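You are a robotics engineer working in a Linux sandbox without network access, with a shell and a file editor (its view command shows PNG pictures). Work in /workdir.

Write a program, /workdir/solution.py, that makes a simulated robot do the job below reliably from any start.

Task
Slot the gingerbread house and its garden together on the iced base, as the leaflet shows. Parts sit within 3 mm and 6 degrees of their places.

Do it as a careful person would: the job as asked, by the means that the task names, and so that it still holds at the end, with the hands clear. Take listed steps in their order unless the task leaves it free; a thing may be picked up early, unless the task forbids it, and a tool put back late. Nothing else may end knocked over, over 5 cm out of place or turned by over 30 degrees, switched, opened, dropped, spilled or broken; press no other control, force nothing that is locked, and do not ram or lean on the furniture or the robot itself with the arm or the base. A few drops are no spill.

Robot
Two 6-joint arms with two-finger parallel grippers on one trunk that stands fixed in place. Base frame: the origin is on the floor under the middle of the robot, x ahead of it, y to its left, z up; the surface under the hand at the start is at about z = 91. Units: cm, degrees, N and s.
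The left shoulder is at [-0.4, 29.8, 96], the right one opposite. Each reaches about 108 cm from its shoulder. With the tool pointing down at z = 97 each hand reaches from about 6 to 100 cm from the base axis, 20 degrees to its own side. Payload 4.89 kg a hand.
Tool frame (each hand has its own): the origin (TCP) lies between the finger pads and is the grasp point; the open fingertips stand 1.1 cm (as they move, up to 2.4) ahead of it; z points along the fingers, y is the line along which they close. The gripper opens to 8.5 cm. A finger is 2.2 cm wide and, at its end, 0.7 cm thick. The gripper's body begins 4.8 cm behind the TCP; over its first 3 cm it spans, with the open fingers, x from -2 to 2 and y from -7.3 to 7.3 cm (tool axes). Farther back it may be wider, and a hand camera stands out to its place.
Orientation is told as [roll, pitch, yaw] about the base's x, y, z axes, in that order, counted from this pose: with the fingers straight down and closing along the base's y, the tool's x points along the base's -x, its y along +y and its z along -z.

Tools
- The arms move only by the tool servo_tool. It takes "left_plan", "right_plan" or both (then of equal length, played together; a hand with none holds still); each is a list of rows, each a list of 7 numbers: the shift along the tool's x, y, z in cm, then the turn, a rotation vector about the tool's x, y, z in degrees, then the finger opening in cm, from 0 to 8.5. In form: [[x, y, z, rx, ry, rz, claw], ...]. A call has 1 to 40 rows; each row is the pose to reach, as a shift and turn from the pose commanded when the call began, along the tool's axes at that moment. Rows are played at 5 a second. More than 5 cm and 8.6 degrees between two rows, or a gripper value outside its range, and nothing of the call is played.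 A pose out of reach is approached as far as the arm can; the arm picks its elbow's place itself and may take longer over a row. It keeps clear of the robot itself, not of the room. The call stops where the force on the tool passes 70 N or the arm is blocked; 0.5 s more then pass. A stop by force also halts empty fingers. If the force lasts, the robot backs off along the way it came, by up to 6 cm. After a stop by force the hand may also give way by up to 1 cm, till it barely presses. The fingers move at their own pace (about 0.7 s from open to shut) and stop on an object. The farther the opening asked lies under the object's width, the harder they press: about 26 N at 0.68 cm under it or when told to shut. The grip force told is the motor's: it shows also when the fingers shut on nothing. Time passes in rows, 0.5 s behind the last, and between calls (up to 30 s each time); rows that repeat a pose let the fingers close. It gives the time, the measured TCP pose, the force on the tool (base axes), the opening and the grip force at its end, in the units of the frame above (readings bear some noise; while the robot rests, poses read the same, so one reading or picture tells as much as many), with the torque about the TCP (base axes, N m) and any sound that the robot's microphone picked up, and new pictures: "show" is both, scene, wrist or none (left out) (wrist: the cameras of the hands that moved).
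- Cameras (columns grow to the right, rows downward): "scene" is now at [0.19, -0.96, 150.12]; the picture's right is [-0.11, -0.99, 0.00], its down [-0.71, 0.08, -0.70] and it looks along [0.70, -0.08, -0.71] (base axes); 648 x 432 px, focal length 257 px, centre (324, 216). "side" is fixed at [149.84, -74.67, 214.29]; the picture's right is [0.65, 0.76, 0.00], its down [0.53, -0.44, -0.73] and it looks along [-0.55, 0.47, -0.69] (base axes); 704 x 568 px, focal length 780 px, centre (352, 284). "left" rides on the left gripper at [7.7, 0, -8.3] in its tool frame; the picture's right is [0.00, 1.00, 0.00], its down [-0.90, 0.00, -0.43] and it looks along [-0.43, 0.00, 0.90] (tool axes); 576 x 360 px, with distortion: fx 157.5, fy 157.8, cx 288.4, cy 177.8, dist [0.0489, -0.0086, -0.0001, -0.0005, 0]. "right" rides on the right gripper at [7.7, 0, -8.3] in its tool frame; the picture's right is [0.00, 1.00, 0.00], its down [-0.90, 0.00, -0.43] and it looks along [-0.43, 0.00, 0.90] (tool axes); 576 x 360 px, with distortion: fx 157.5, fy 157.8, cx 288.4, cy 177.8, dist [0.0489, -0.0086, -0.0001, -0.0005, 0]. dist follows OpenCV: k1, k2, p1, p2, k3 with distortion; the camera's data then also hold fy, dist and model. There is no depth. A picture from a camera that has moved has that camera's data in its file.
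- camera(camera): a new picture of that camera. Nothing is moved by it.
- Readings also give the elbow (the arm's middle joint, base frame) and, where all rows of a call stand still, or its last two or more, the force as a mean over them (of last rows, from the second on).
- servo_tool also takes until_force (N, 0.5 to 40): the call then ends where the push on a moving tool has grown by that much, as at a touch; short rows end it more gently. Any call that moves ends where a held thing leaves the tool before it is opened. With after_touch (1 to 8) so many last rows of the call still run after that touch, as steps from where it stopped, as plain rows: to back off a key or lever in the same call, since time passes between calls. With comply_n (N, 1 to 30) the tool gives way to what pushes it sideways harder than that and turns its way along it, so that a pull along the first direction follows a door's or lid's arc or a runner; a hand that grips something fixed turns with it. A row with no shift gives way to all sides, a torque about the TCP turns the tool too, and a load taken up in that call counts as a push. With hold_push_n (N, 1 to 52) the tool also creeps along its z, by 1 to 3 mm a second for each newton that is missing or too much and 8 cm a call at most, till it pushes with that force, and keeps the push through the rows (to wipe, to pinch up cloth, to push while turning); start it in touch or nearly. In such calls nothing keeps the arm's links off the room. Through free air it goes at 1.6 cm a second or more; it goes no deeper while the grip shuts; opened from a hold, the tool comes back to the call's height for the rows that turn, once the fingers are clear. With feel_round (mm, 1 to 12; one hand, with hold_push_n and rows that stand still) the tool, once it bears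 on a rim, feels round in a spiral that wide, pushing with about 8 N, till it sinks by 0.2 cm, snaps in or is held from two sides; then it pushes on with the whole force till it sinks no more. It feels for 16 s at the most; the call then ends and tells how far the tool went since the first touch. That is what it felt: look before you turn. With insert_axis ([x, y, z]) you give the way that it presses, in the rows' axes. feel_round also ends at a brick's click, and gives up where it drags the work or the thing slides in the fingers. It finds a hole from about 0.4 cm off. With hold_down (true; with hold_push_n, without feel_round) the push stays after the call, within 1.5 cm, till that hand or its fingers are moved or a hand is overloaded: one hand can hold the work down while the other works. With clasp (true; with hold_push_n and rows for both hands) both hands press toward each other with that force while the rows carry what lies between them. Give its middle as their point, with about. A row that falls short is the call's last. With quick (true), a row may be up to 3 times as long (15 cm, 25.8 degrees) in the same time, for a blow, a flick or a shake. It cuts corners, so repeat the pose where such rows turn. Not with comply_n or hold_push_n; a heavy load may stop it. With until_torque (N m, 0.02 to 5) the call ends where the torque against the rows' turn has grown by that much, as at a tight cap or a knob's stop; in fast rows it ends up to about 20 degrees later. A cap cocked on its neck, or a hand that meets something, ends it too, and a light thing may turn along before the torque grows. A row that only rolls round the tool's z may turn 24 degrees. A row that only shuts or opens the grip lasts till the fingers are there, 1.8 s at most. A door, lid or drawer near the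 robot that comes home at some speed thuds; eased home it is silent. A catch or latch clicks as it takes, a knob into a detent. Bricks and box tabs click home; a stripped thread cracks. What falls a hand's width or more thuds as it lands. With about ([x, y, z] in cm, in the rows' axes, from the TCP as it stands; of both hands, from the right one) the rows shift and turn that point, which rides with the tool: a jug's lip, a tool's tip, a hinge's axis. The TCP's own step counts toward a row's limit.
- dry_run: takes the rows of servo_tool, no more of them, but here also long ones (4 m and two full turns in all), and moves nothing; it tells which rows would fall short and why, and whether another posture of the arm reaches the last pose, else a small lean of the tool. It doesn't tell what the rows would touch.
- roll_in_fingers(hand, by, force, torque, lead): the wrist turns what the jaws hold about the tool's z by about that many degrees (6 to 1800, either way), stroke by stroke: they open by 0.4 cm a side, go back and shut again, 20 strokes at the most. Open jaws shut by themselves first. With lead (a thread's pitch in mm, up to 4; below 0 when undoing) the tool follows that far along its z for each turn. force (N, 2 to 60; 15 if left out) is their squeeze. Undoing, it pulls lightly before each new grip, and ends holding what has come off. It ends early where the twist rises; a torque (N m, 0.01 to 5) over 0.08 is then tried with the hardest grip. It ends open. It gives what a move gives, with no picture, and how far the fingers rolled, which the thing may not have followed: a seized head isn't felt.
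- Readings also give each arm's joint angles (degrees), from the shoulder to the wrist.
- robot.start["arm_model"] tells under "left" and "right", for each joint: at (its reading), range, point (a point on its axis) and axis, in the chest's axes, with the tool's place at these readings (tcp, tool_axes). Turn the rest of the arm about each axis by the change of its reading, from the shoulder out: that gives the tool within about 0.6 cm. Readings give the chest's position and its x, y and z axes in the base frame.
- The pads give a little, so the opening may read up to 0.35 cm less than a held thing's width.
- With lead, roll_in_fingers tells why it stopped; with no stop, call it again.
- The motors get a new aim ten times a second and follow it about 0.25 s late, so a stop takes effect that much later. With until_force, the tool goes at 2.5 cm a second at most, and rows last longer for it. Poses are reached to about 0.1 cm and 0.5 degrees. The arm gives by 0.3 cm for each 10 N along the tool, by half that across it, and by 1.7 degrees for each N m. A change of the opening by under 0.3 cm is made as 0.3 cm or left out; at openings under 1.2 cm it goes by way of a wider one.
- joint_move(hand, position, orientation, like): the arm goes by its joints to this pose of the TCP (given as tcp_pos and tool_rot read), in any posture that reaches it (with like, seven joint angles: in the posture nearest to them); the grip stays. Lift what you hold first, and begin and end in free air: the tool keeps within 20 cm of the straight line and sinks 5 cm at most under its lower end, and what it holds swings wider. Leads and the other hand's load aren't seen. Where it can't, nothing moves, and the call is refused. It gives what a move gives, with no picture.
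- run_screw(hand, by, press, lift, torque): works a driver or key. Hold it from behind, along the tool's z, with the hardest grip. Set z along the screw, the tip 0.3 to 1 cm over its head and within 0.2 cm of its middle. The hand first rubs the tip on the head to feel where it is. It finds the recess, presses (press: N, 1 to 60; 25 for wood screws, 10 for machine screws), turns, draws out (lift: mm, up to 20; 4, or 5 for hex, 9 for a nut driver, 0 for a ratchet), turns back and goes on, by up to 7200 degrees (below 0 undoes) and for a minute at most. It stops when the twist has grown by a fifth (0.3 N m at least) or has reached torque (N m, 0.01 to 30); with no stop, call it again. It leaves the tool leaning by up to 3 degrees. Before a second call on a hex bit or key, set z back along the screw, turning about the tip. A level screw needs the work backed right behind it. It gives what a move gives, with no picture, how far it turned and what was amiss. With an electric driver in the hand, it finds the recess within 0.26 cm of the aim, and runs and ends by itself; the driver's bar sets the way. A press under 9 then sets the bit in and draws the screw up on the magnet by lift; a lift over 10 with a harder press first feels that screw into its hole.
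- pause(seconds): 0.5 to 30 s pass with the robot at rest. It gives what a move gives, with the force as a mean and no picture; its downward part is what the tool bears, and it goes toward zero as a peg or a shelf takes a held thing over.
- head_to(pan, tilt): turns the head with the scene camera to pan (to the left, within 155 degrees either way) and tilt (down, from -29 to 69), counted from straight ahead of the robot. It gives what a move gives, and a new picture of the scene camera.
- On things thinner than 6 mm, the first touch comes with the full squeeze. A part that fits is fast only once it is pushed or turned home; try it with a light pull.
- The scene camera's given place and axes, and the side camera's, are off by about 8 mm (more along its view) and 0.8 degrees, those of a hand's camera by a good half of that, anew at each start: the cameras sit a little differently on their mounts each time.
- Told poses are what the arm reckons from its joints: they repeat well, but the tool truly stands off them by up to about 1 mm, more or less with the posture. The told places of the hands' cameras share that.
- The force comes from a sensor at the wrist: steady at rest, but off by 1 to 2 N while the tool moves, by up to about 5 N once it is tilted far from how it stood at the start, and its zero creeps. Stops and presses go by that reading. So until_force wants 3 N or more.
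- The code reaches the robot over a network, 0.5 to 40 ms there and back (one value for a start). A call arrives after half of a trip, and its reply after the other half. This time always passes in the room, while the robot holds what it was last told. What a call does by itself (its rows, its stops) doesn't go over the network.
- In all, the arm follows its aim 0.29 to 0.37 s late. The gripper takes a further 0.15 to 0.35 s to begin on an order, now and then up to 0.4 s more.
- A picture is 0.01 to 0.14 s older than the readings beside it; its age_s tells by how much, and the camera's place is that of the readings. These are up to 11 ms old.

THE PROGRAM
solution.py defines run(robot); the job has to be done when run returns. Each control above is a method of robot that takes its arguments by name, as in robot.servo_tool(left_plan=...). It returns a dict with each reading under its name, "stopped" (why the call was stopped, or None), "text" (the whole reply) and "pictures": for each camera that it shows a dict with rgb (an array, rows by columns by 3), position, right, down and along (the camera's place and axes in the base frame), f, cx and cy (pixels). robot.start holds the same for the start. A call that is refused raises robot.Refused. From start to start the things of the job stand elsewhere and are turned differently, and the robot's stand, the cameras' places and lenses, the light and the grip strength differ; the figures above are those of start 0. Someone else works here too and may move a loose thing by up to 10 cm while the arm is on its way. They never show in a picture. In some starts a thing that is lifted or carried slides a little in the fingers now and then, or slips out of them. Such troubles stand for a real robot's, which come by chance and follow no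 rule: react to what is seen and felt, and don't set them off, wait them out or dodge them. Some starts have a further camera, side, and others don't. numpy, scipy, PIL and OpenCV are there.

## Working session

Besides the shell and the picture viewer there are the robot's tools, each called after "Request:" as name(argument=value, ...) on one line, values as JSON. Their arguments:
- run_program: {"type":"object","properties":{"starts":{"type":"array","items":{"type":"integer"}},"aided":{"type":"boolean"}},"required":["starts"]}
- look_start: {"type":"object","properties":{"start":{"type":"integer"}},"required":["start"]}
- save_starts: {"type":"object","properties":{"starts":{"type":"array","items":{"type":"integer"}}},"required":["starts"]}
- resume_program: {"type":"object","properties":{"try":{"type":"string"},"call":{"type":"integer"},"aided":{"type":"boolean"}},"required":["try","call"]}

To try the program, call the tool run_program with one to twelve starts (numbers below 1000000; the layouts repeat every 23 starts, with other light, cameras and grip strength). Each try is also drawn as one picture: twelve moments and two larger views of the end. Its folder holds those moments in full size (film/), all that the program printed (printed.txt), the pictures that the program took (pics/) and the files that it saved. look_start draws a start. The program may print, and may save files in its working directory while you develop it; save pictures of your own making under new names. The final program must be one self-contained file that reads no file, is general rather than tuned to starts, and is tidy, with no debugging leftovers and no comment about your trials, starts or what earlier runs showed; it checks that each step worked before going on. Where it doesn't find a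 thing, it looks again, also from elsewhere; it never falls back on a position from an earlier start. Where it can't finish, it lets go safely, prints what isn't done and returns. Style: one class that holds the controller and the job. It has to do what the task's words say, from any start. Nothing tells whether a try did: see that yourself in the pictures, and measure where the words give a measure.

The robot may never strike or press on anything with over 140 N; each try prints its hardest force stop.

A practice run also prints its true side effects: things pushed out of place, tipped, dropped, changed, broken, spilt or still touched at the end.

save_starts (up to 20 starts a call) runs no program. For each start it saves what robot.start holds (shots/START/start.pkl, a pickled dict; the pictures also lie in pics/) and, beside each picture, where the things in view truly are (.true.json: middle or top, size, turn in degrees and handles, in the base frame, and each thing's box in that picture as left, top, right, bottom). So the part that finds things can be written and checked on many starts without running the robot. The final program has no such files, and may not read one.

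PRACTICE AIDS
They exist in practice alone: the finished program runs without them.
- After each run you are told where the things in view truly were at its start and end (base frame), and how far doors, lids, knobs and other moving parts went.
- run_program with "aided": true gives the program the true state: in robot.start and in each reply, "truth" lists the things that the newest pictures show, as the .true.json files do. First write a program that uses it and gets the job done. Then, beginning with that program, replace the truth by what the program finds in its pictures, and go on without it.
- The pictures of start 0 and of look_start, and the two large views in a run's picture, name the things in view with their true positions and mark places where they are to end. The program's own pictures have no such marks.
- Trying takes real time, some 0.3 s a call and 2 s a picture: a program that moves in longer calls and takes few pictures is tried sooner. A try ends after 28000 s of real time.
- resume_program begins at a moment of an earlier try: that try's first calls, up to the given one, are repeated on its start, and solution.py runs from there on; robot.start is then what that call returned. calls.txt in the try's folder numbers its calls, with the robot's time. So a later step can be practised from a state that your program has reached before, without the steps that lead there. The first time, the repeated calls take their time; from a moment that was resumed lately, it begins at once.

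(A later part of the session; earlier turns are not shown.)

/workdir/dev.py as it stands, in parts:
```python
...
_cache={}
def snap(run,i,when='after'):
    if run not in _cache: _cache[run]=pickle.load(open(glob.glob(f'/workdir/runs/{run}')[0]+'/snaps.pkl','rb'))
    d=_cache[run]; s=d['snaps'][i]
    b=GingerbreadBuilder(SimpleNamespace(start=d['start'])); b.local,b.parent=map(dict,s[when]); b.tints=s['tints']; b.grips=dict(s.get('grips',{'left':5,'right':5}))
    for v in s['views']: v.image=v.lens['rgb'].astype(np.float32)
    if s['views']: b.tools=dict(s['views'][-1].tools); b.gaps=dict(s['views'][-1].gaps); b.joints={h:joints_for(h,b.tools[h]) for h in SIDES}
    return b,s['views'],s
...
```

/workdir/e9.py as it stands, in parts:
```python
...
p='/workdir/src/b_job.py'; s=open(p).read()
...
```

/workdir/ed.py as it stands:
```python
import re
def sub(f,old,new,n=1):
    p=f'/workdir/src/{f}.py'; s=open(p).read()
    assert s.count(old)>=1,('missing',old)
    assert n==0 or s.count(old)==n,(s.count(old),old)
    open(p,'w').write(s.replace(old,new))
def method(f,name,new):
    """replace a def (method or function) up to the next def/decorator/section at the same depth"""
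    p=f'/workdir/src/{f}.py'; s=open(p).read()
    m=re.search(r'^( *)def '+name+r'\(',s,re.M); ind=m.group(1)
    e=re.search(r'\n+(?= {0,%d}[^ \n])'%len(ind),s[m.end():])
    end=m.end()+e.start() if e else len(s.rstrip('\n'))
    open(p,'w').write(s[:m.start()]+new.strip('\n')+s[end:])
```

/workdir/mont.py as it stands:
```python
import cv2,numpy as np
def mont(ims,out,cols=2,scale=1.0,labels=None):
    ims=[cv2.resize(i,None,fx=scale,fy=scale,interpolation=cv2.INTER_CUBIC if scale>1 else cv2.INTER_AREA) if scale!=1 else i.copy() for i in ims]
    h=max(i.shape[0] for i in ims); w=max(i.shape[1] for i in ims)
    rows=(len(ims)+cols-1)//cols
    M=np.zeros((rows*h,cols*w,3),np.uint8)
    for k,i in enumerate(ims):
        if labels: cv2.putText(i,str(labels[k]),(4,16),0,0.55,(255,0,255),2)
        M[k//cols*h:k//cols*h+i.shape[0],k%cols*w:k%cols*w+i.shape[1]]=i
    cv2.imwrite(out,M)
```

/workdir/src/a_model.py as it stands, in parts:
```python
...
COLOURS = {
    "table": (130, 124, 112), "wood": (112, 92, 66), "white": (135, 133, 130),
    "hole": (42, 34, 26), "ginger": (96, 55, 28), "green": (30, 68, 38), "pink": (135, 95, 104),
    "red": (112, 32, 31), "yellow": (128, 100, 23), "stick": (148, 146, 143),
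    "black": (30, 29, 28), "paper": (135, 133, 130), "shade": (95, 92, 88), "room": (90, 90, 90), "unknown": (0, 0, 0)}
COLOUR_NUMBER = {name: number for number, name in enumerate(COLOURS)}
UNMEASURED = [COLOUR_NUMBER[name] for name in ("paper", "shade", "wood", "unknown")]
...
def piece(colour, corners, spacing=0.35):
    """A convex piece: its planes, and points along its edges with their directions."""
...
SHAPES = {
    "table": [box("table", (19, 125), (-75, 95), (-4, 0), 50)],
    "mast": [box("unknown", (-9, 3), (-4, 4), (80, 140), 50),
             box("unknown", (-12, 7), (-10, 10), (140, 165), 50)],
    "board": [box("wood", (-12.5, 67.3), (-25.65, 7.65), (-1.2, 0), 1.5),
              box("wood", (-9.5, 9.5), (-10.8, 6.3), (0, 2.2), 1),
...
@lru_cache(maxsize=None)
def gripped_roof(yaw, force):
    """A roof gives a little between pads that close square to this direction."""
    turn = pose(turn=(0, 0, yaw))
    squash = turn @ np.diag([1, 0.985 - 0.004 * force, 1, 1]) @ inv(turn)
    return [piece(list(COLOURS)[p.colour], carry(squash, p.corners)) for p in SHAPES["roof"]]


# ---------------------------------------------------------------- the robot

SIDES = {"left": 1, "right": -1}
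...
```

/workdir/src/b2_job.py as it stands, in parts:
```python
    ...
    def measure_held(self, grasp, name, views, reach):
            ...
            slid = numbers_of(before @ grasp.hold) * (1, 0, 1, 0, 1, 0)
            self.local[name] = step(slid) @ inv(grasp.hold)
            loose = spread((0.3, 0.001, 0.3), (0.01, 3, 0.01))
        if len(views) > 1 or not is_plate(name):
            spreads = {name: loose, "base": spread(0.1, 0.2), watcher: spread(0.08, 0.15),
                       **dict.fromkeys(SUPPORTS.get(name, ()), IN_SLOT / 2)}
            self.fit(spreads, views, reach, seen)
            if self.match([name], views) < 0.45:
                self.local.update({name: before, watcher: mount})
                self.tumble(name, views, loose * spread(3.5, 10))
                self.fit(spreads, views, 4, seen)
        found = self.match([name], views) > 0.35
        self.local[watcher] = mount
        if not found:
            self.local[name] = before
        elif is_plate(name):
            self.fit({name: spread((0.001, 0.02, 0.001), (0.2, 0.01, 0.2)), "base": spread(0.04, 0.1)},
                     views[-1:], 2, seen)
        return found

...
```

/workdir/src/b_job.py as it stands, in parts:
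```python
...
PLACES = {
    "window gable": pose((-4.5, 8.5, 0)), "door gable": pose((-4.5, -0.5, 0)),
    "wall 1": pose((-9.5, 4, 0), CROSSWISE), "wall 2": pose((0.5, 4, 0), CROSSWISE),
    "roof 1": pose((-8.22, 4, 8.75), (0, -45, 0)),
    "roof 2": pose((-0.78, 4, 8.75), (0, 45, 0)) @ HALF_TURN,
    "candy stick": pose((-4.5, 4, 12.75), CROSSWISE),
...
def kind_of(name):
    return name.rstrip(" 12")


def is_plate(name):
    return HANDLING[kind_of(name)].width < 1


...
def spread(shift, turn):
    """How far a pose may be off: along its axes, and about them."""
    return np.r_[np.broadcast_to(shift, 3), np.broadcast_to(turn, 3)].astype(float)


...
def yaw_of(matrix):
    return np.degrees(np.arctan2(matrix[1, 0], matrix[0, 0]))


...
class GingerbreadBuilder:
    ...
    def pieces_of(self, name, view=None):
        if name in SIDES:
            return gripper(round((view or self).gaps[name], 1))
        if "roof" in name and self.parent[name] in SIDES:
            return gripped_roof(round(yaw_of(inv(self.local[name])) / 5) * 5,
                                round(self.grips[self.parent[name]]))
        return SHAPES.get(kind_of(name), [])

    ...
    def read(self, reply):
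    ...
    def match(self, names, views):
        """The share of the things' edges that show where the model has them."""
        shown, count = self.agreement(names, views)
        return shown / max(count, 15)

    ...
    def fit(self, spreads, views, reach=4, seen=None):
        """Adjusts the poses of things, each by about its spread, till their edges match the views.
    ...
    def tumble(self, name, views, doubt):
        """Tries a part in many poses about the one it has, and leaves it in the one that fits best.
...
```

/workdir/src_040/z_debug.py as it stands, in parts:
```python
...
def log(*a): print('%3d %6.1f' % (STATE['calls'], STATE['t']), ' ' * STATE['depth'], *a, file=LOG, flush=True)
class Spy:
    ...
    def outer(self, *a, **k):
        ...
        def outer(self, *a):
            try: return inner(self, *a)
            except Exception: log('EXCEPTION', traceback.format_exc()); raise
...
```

View /workdir/pics/w.png

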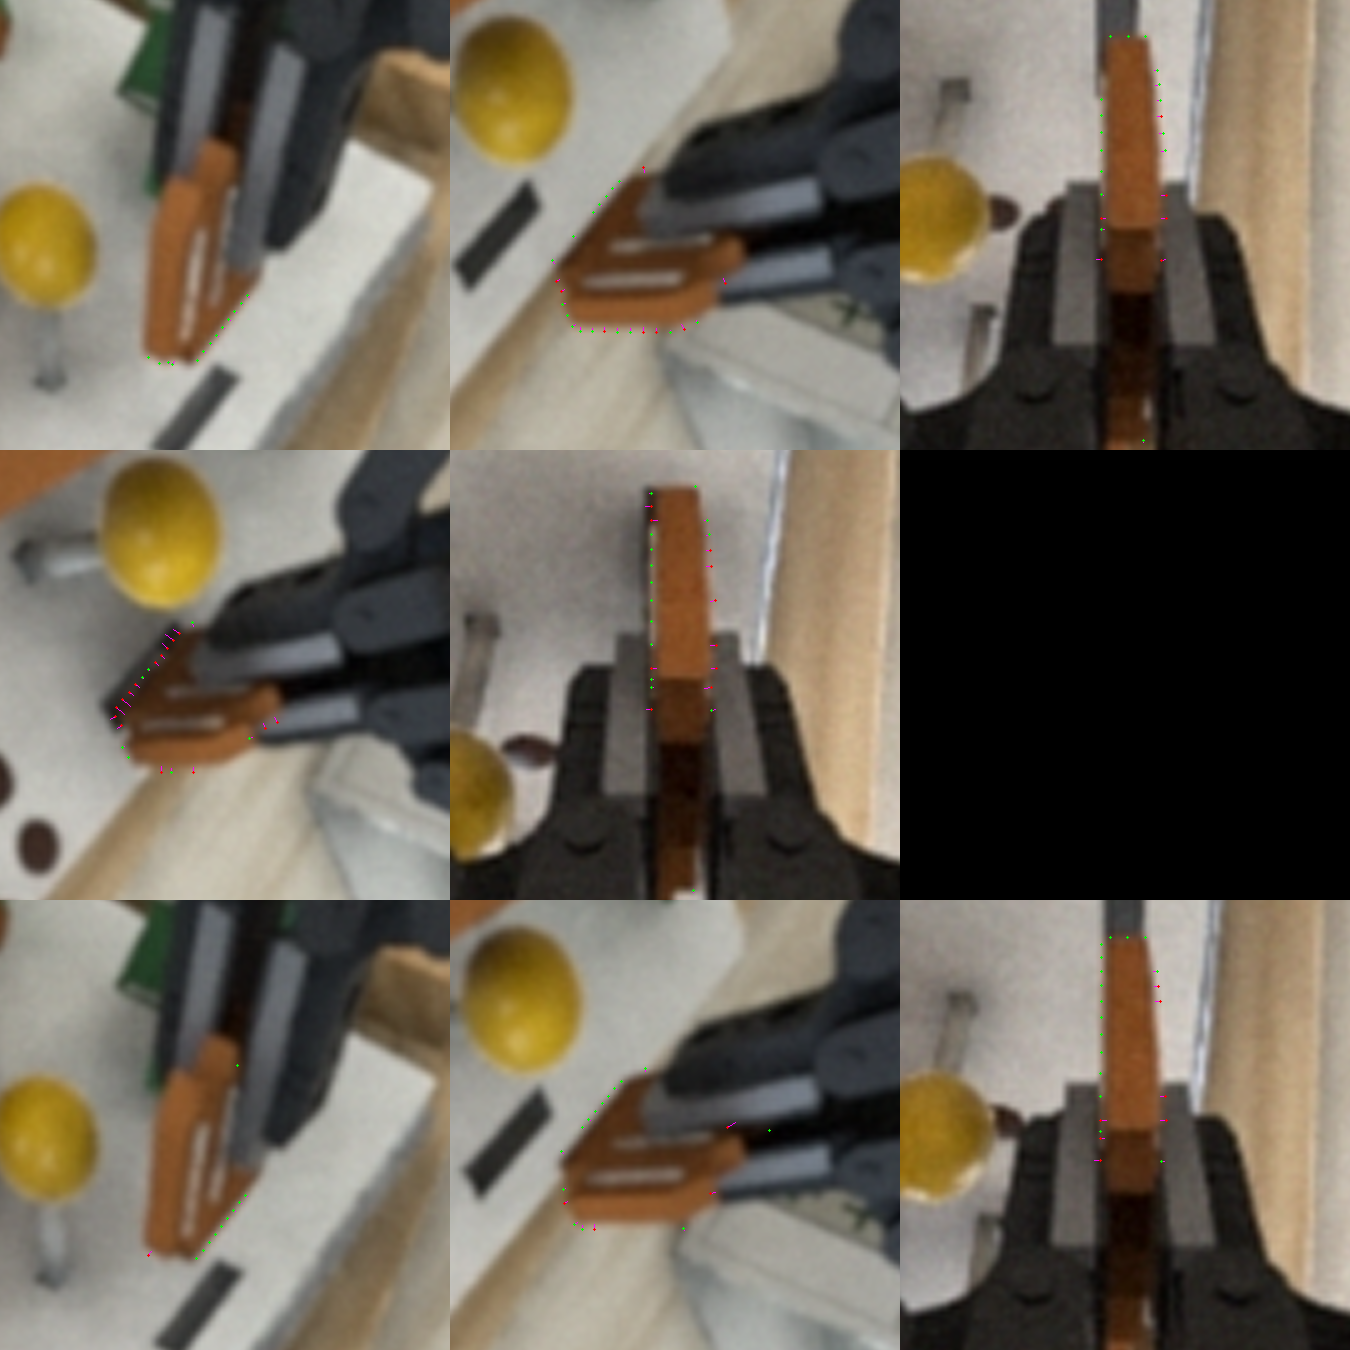

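```bash
cd /workdir; cat > t67.py <<'E'
from dev import *
import dev,re,os
@lru_cache(maxsize=None)
def thin(kind,f):
    return [piece(list(COLOURS)[p.colour], p.corners*(1,f,1)) for p in SHAPES[kind]]
rows=[]
for r in sys.argv[1:]:
    L=open('runs/%s/log.txt'%r).read(); seen=set()
    for i,name in re.findall(r'measure_held#(\d+) ([a-z 12]+?) True',L):
        if not is_plate(name) or name in seen: continue
        seen.add(name)
        b,v,s=snap(r,int(i),'after'); g=b.grips[b.parent[name]]; base=b.pieces_of; out=[]; T=b.local[name]
        for f in (1,.94,.88,.82,.76):
            b.pieces_of=lambda n,view=None: thin(kind_of(n),f) if n==name else base(n,view)
            out.append(b.match([name],v[-1:]))
        rows.append((g,*out))
    dev._cache.clear()
R=np.array(rows); print(len(R),(R[:,0]>15).sum()); print(R[R[:,0]<15].mean(0)); print(R[R[:,0]>15].mean(0)); print(R[R[:,0]>15])
E
time timeout 400 python3 t67.py 040_start31 040_start35 040_start37 040_start30 040_start42 040_start38
```

```text
60 27
[5.41 0.77 0.77 0.71 0.45 0.22]
[22.9   0.69  0.72  0.71  0.58  0.4 ]
[[24.    0.44  0.59  0.73  0.73  0.73]
 [27.2   0.88  0.81  0.84  0.76  0.62]
 [24.6   0.85  0.84  0.71  0.7   0.7 ]
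 [25.6   0.2   0.27  0.61  0.53  0.58]
 [24.8   0.59  0.8   0.72  0.74  0.65]
 [15.5   0.76  0.67  0.67  0.59  0.15]
 [16.2   0.57  0.6   0.54  0.43  0.08]
 [18.7   0.92  0.89  0.84  0.74  0.32]
 [17.7   0.66  0.78  0.8   0.41  0.26]
 [19.7   0.61  0.67  0.6   0.32  0.04]
 [20.    0.75  0.78  0.62  0.32  0.2 ]
 [18.8   0.68  0.66  0.58  0.42  0.  ]
 [18.    0.71  0.79  0.8   0.53  0.28]
 [18.    0.69  0.87  0.77  0.7   0.46]
 [19.1   0.8   0.72  0.73  0.34  0.24]
 [18.    0.61  0.5   0.64  0.36  0.17]
 [29.2   0.86  0.67  0.65  0.55  0.4 ]
 [28.9   0.73  0.68  0.71  0.73  0.55]
 [29.1   0.61  0.69  0.76  0.65  0.5 ]
 [29.1   0.46  0.67  0.7   0.75  0.67]
 [29.7   0.88  0.93  0.73  0.67  0.55]
 [31.2   0.92  0.95  0.92  0.62  0.53]
 [28.1   0.9   0.9   0.7   0.77  0.6 ]
 [28.3   0.72  0.78  0.63  0.63  0.62]
 [27.6   0.5   0.56  0.54  0.61  0.59]
 [15.8   0.65  0.78  0.81  0.76  0.23]
 [15.5   0.66  0.63  0.78  0.42  0.12]]
real	0m5.068s
user	0m4.988s
sys	0m0.254s
```

```bash
cd /workdir; python3 - <<'E'
from ed import *
s=open('src/a_model.py').read()
a=s.index('def gripped_roof'); b=s.index('# ---------------------------------------------------------------- the robot')
s=s[:a]+'''def squashed(kind, closing, force):
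    """The pieces of a baked part, which gives a little between pads that close along this line."""
    squash = np.eye(3) - (0.015 + 0.004 * force) * np.outer(closing, closing) / np.dot(closing, closing)
    return [piece(list(COLOURS)[p.colour], p.corners @ squash) for p in SHAPES[kind]]


'''+s[b:]
s=s.replace('''"shade": (95, 92, 88), "room": (90, 90, 90), "unknown": (0, 0, 0)}''','''"shade": (95, 92, 88),
    "room": (90, 90, 90), "unknown": (0, 0, 0)}''')
open('src/a_model.py','w').write(s)
sub('b_job','''        if "roof" in name and self.parent[name] in SIDES:
            return gripped_roof(round(yaw_of(inv(self.local[name])) / 5) * 5,
                                round(self.grips[self.parent[name]]))
''','''        if name in PLACES and self.parent[name] in SIDES and ("roof" in name or is_plate(name)):
            closing = tuple(self.local[name][1, :3].round(1))
            return squashed(kind_of(name), closing, round(self.grips[self.parent[name]]))
''')
sub('b2_job','''                self.local.update({name: before, watcher: mount})
                self.tumble(name, views, loose * spread(3.5, 10))
                self.fit(spreads, views, 4, seen)
''','''                fitted = dict(self.local)
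                self.local.update({name: before, watcher: mount})
                self.tumble(name, views, loose * spread(3.5, 10))
                self.fit(spreads, views, 4, seen)
                if self.match([name], views) < 0.5:
                    self.local = fitted
''')
E
grep -n "gripped_roof" src/*.py *.py | head; grep -h -A1 "tumble" runs/03[0-9]_*/log.txt runs/040_*/log.txt | grep -B1 "measure_held" | grep tumble | awk '{for(i=1;i<=NF;i++) if($i=="mid") printf "%s %s %s %s; ", $4,$5,$(i-2),$(i-1)}'; echo
cat > t68.py <<'E'
from dev import *
import dev,re,os
rows=[]
for r in sys.argv[1:]:
    L=open('runs/%s/log.txt'%r).read(); seen=set()
    for i,name in re.findall(r'measure_held#(\d+) ([a-z 12]+?) True',L):
        if 'lolli' in name or 'candy' in name or name in seen: continue
        seen.add(name)
        b,v,s=snap(r,int(i),'after'); t=time.time()
        e=[len(p.points) for p in b.pieces_of(name)]; e0=[len(p.points) for p in SHAPES[kind_of(name)]]
        rows.append((name,round(b.grips[b.parent[name]]),sum(e),sum(e0),round(b.match([name],v),2),round(time.time()-t,2)))
    dev._cache.clear()
for x in rows: print(x)
E
timeout 100 python3 t68.py 040_start31
```

```text
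solution.py:211:def gripped_roof(yaw, force):
solution.py:649:            return gripped_roof(round(yaw_of(inv(self.local[name])) / 5) * 5,
fence 2 2 0.63; fence 1 0.24 0.57; fence 2 0.49 0.37; fence 2 0.51 0.38; door gable 0.36 0.71; 
('window gable', 6, 861, 861, np.float64(0.54), 0.07)
('door gable', 8, 1137, 1137, np.float64(0.5), 0.07)
('wall 1', 24, 524, 524, np.float64(0.52), 0.06)
('wall 2', 5, 524, 524, np.float64(0.47), 0.04)
('roof 1', 8, 432, 352, np.float64(0.64), 0.03)
('roof 2', 8, 432, 352, np.float64(0.56), 0.04)
('lower tree half 1', 27, 544, 544, np.float64(0.63), 0.04)
('lower tree half 2', 8, 544, 544, np.float64(0.52), 0.04)
('pointed tree half 1', 8, 511, 511, np.float64(0.55), 0.04)
('pointed tree half 2', 25, 511, 511, np.float64(0.49), 0.04)
('fence 1', 26, 439, 439, np.float64(0.56), 0.04)
('fence 2', 25, 439, 439, np.float64(0.58), 0.04)
```

```bash
cd /workdir; grep -B3 -A4 SHORT runs/040_start42/log.txt | cut -c1-200; for s in 30 35 37; do echo == $s; grep "lollipop" runs/040_start$s/log.txt | grep "find_stick\|lower\|measure_stick\|take\|way_in\|let_go" | sed 's/ lollipop//; s/ F \[.*//; s/ joints.*//; s/  */ /g' | cut -c1-120 | head -24; done
```

```text
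288  974.7    lower roof 1 height 0.05 F [-0.8  0.8  0.2] grip 11.5 
292  982.6    let_go roof 1 base off place [ 0.13 -0.07  0.05  0.16 -0.05  0.2 ] 
292  982.6   place roof 1 True lean 35 joints [ 65.   5. 100. 106. 124.  89.] (6s)
293  984.2    SHORT , approached as far as the arm can: row 2 (row 2: the arm would meet the other arm; short by 0.8 cm and 2.0 degrees) right_tcp_pos
293  984.2   travel left FAILED to [ 52.3   47.1  132.69] 
301 1013.3    recognise_base#64 True mid [42.49 -3.34 93.36] yaw 24.9 tilt 3.9 [0.99, 0.84, 0.97] 
301 1013.3   recognise#65 roof 1 True off place [-0.04 -0.09  0.08  0.16 -0.04  0.03] [0.9, 0.63, 0.85] 
301 1013.3  assemble roof 1 ==== True (16s)
== 30
 79 249.8 find_stick#18 red 0.86 [0.51 0.26 0.09] mid [ 82.84 -15.72 94.43] yaw -1.5 tilt 24.1 
 85 268.8 find_stick#21 red 1.27 [0.4 0.2 0.66] mid [ 83.03 -15.01 94.22] yaw -0.0 tilt 2.7 
 93 294.3 find_stick#25 yellow 2.58 [0.9 0.89 0.78] mid [79.44 2.91 93.25] yaw -28.3 tilt 82.6 
 99 310.8 find_stick#28 yellow 2.38 [0.84 0.83 0.7 ] mid [79.45 2.9 93.15] yaw -27.9 tilt 82.1 
549 1852.4 find_stick#110 red 1.14 [0.51 0. 0.63] mid [ 83.04 -14.95 94.19] yaw -0.0 tilt 1.8 
555 1879.2 take red right True gap 2.20 grip 4.7 lean 15
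574 1940.4 find_stick#112 red 4.91 [0.56 0.73 0.73 0.9 0.85 0.71 0.44] [ 0.01 0.04 0.04 1.02 -1.59 -0.3 ] 
574 1940.4 measure_stick red True at [ 36.98 -24.03 99.02] way [ 0.26 -0.01 0.96] (8s)
589 1987.2 lower red height -0.10
592 1994.0 let_go red base off place [ 0.04 0.09 -0. 0.08 0.13 0.17] 
606 2040.4 find_stick#120 yellow 2.28 [0.84 0.7 0.74] mid [79.49 2.92 93.2 ] yaw -28.5 tilt 83.1 
612 2067.3 take yellow left True gap 2.23 grip 5.2 lean 31
630 2116.6 find_stick#122 yellow 2.58 [0. 0. 0.73 0.85 0.72 0.28 0. ] [ 0.01 -0.04 0.14 -0.7 1.63 -0.21] 
630 2116.6 measure_stick yellow True at [ 36.96 -18.01 98.97] way [-0.75 -0.25 0.61] (5s)
645 2153.2 lower yellow height 1.19
655 2167.6 lower yellow height 1.20
667 2184.4 lower yellow height 1.16
673 2194.1 lower yellow height 1.16
685 2211.1 lower yellow height 1.12
703 2274.6 find_stick#135 yellow 2.96 [0.76 0.79 0.59 0.1 0. 0.72 0. ] [-0.15 -0.05 0.19 -0.69 9.75 3.22] 
703 2274.6 measure_stick yellow True at [ 58.04 -17.99 100.19] way [-0.65 -0.29 0.71] (15s)
713 2310.8 lower yellow height -0.14
716 2317.4 let_go yellow base off place [ 0.02 0.02 -0.14 -0.1 0.16 0.37] 
975 3273.9 take red right True gap 2.23 grip 5.5 lean 15
== 35
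 81 247.0 find_stick#19 red 2.22 [0.64 0.7 0.88] mid [ 63.98 -22.68 93.07] yaw 4.8 tilt 81.2 
 87 267.2 find_stick#22 red 1.88 [0.39 0.67 0.83] mid [ 63.9 -22.69 93.08] yaw 5.4 tilt 83.0 
 96 292.8 find_stick#26 yellow 2.39 [0.81 0.87 0.71] mid [76.28 3.73 93.19] yaw 21.3 tilt 80.1 
102 309.3 find_stick#29 yellow 2.53 [0.89 0.81 0.83] mid [76.23 3.75 93.22] yaw 22.7 tilt 81.1 
547 1864.5 find_stick#111 red 1.83 [0.56 0.41 0.86] mid [ 64. -22.68 93.04] yaw 4.2 tilt 80.6 
553 1889.2 take red right True gap 2.24 grip 5.7 lean 15
571 1944.4 find_stick#113 red 3.30 [0.79 0.78 0.08 0. 0.36 0.73 0.57] [ 0.03 0.02 -0.07 0.32 0.7 -0.38] 
571 1944.4 measure_stick red True at [ 36.98 -11.96 98.98] way [ 0.9 -0.2 0.4] (4s)
583 1976.1 lower red height 1.13
596 1994.2 lower red height 1.11
609 2012.9 lower red height 1.13
622 2031.0 lower red height 1.15
635 2048.6 lower red height 1.08
654 2119.0 find_stick#126 red 3.30 [0. 0. 0.62 0.71 0.74 0.49 0.73] [-0.07 0.06 -0.11 2.23 1.88 -4.07] 
654 2119.0 measure_stick red True at [ 55. -12. 100.19] way [ 0.89 -0.27 0.37] (21s)
669 2165.5 lower red height -0.01
672 2172.1 let_go red base off place [ 0.01 0.04 0.1 -0.15 0.25 0.27] 
688 2236.4 take red left True gap 2.20 grip 5.8 lean 15
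691 2244.6 let_go red base off place [-0.07 0.07 0.05 1.2 0.06 0.06] 
703 2279.0 find_stick#136 yellow 2.59 [0.88 0.85 0.86] mid [76.25 3.76 93.25] yaw 21.2 tilt 81.1 
709 2307.1 take yellow left True gap 2.24 grip 6.2 lean 0
714 2332.7 lower yellow height 0.20
716 2338.2 let_go yellow mid [39.68 -6.88 92.08] yaw -2.5 tilt 80.3 
724 2365.6 find_stick#139 yellow 2.09 [0.7 0.75 0.64] mid [39.6 -6.98 91.91] yaw 49.6 tilt 83.4 
== 37
110 329.9 find_stick#23 red 1.44 [0.58 0.34 0.51] mid [ 75.47 -36.38 93.81] yaw 1.0 tilt 36.6 
117 350.7 find_stick#26 red 1.40 [0.57 0. 0.83] mid [ 75.34 -36.39 93.84] yaw 0.3 tilt 32.5 
125 373.9 find_stick#30 yellow 2.62 [0.88 0.91 0.84] mid [72.28 -4.87 93.06] yaw -40.1 tilt 81.0 
131 392.7 find_stick#33 yellow 2.47 [0.84 0.89 0.74] mid [72.28 -4.9 93.08] yaw -40.8 tilt 81.5 
601 2016.7 find_stick#119 red 1.46 [0.72 0.74 0. ] mid [ 75.41 -36.41 93.87] yaw 0.8 tilt 34.4 
607 2042.3 take red right True gap 2.28 grip 6.0 lean 0
622 2088.5 find_stick#121 red 2.39 [0.64 0.83 0.68 0.23 0. ] [-0.13 0.05 0.01 -0.08 2.33 0.05] 
622 2088.5 measure_stick red True at [ 49.04 -33.1 100.18] way [-0.53 -0.04 0.85] (4s)
623 2096.5 lower red height 6.05
625 2102.3 let_go red mid [ 48.99 -34.23 93.66] yaw -90.9 tilt 32.1 
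631 2118.6 find_stick#123 red 2.44 [0.85 0.82 0.78] mid [ 46.81 -33.84 93.12] yaw -39.8 tilt 81.1 
637 2138.7 find_stick#126 red 2.31 [0.87 0.72 0.72] mid [ 46.75 -33.87 93.06] yaw -40.2 tilt 81.3 
643 2165.2 take red right True gap 2.21 grip 4.4 lean 15
661 2221.1 find_stick#128 red 2.47 [0.8 0.68 0.58 0. 0. 0.27 0.15] [ 0.04 -0.01 0.13 -0.25 0.46 -0.13] 
661 2221.1 measure_stick red True at [ 49. -32.96 100.15] way [-0.85 -0.35 0.39] (4s)
675 2256.4 lower red height 1.17
687 2274.4 lower red height 1.09
699 2292.2 lower red height 1.04
709 2310.2 lower red height -0.11
712 2316.9 let_go red base off place [ 0.17 0.08 -0.11 -0.11 -0.05 -0.1 ] 
725 2368.4 take red left True gap 2.24 grip 4.9 lean 15
728 2376.6 let_go red base off place [-0.03 0.04 -0.02 0.44 0.44 -0.48] 
742 2431.4 take red left True gap 2.21 grip 4.9 lean 15
745 2439.9 let_go red base off place [-0.05 -0.06 -0.02 0.37 0.15 -0.08] 
```

```bash
cd /workdir; ./mk; du -sh runs; df -h /workdir | tail -1
```

```text
13G	runs
/dev/vda        252G   14G   68G  17% /
```

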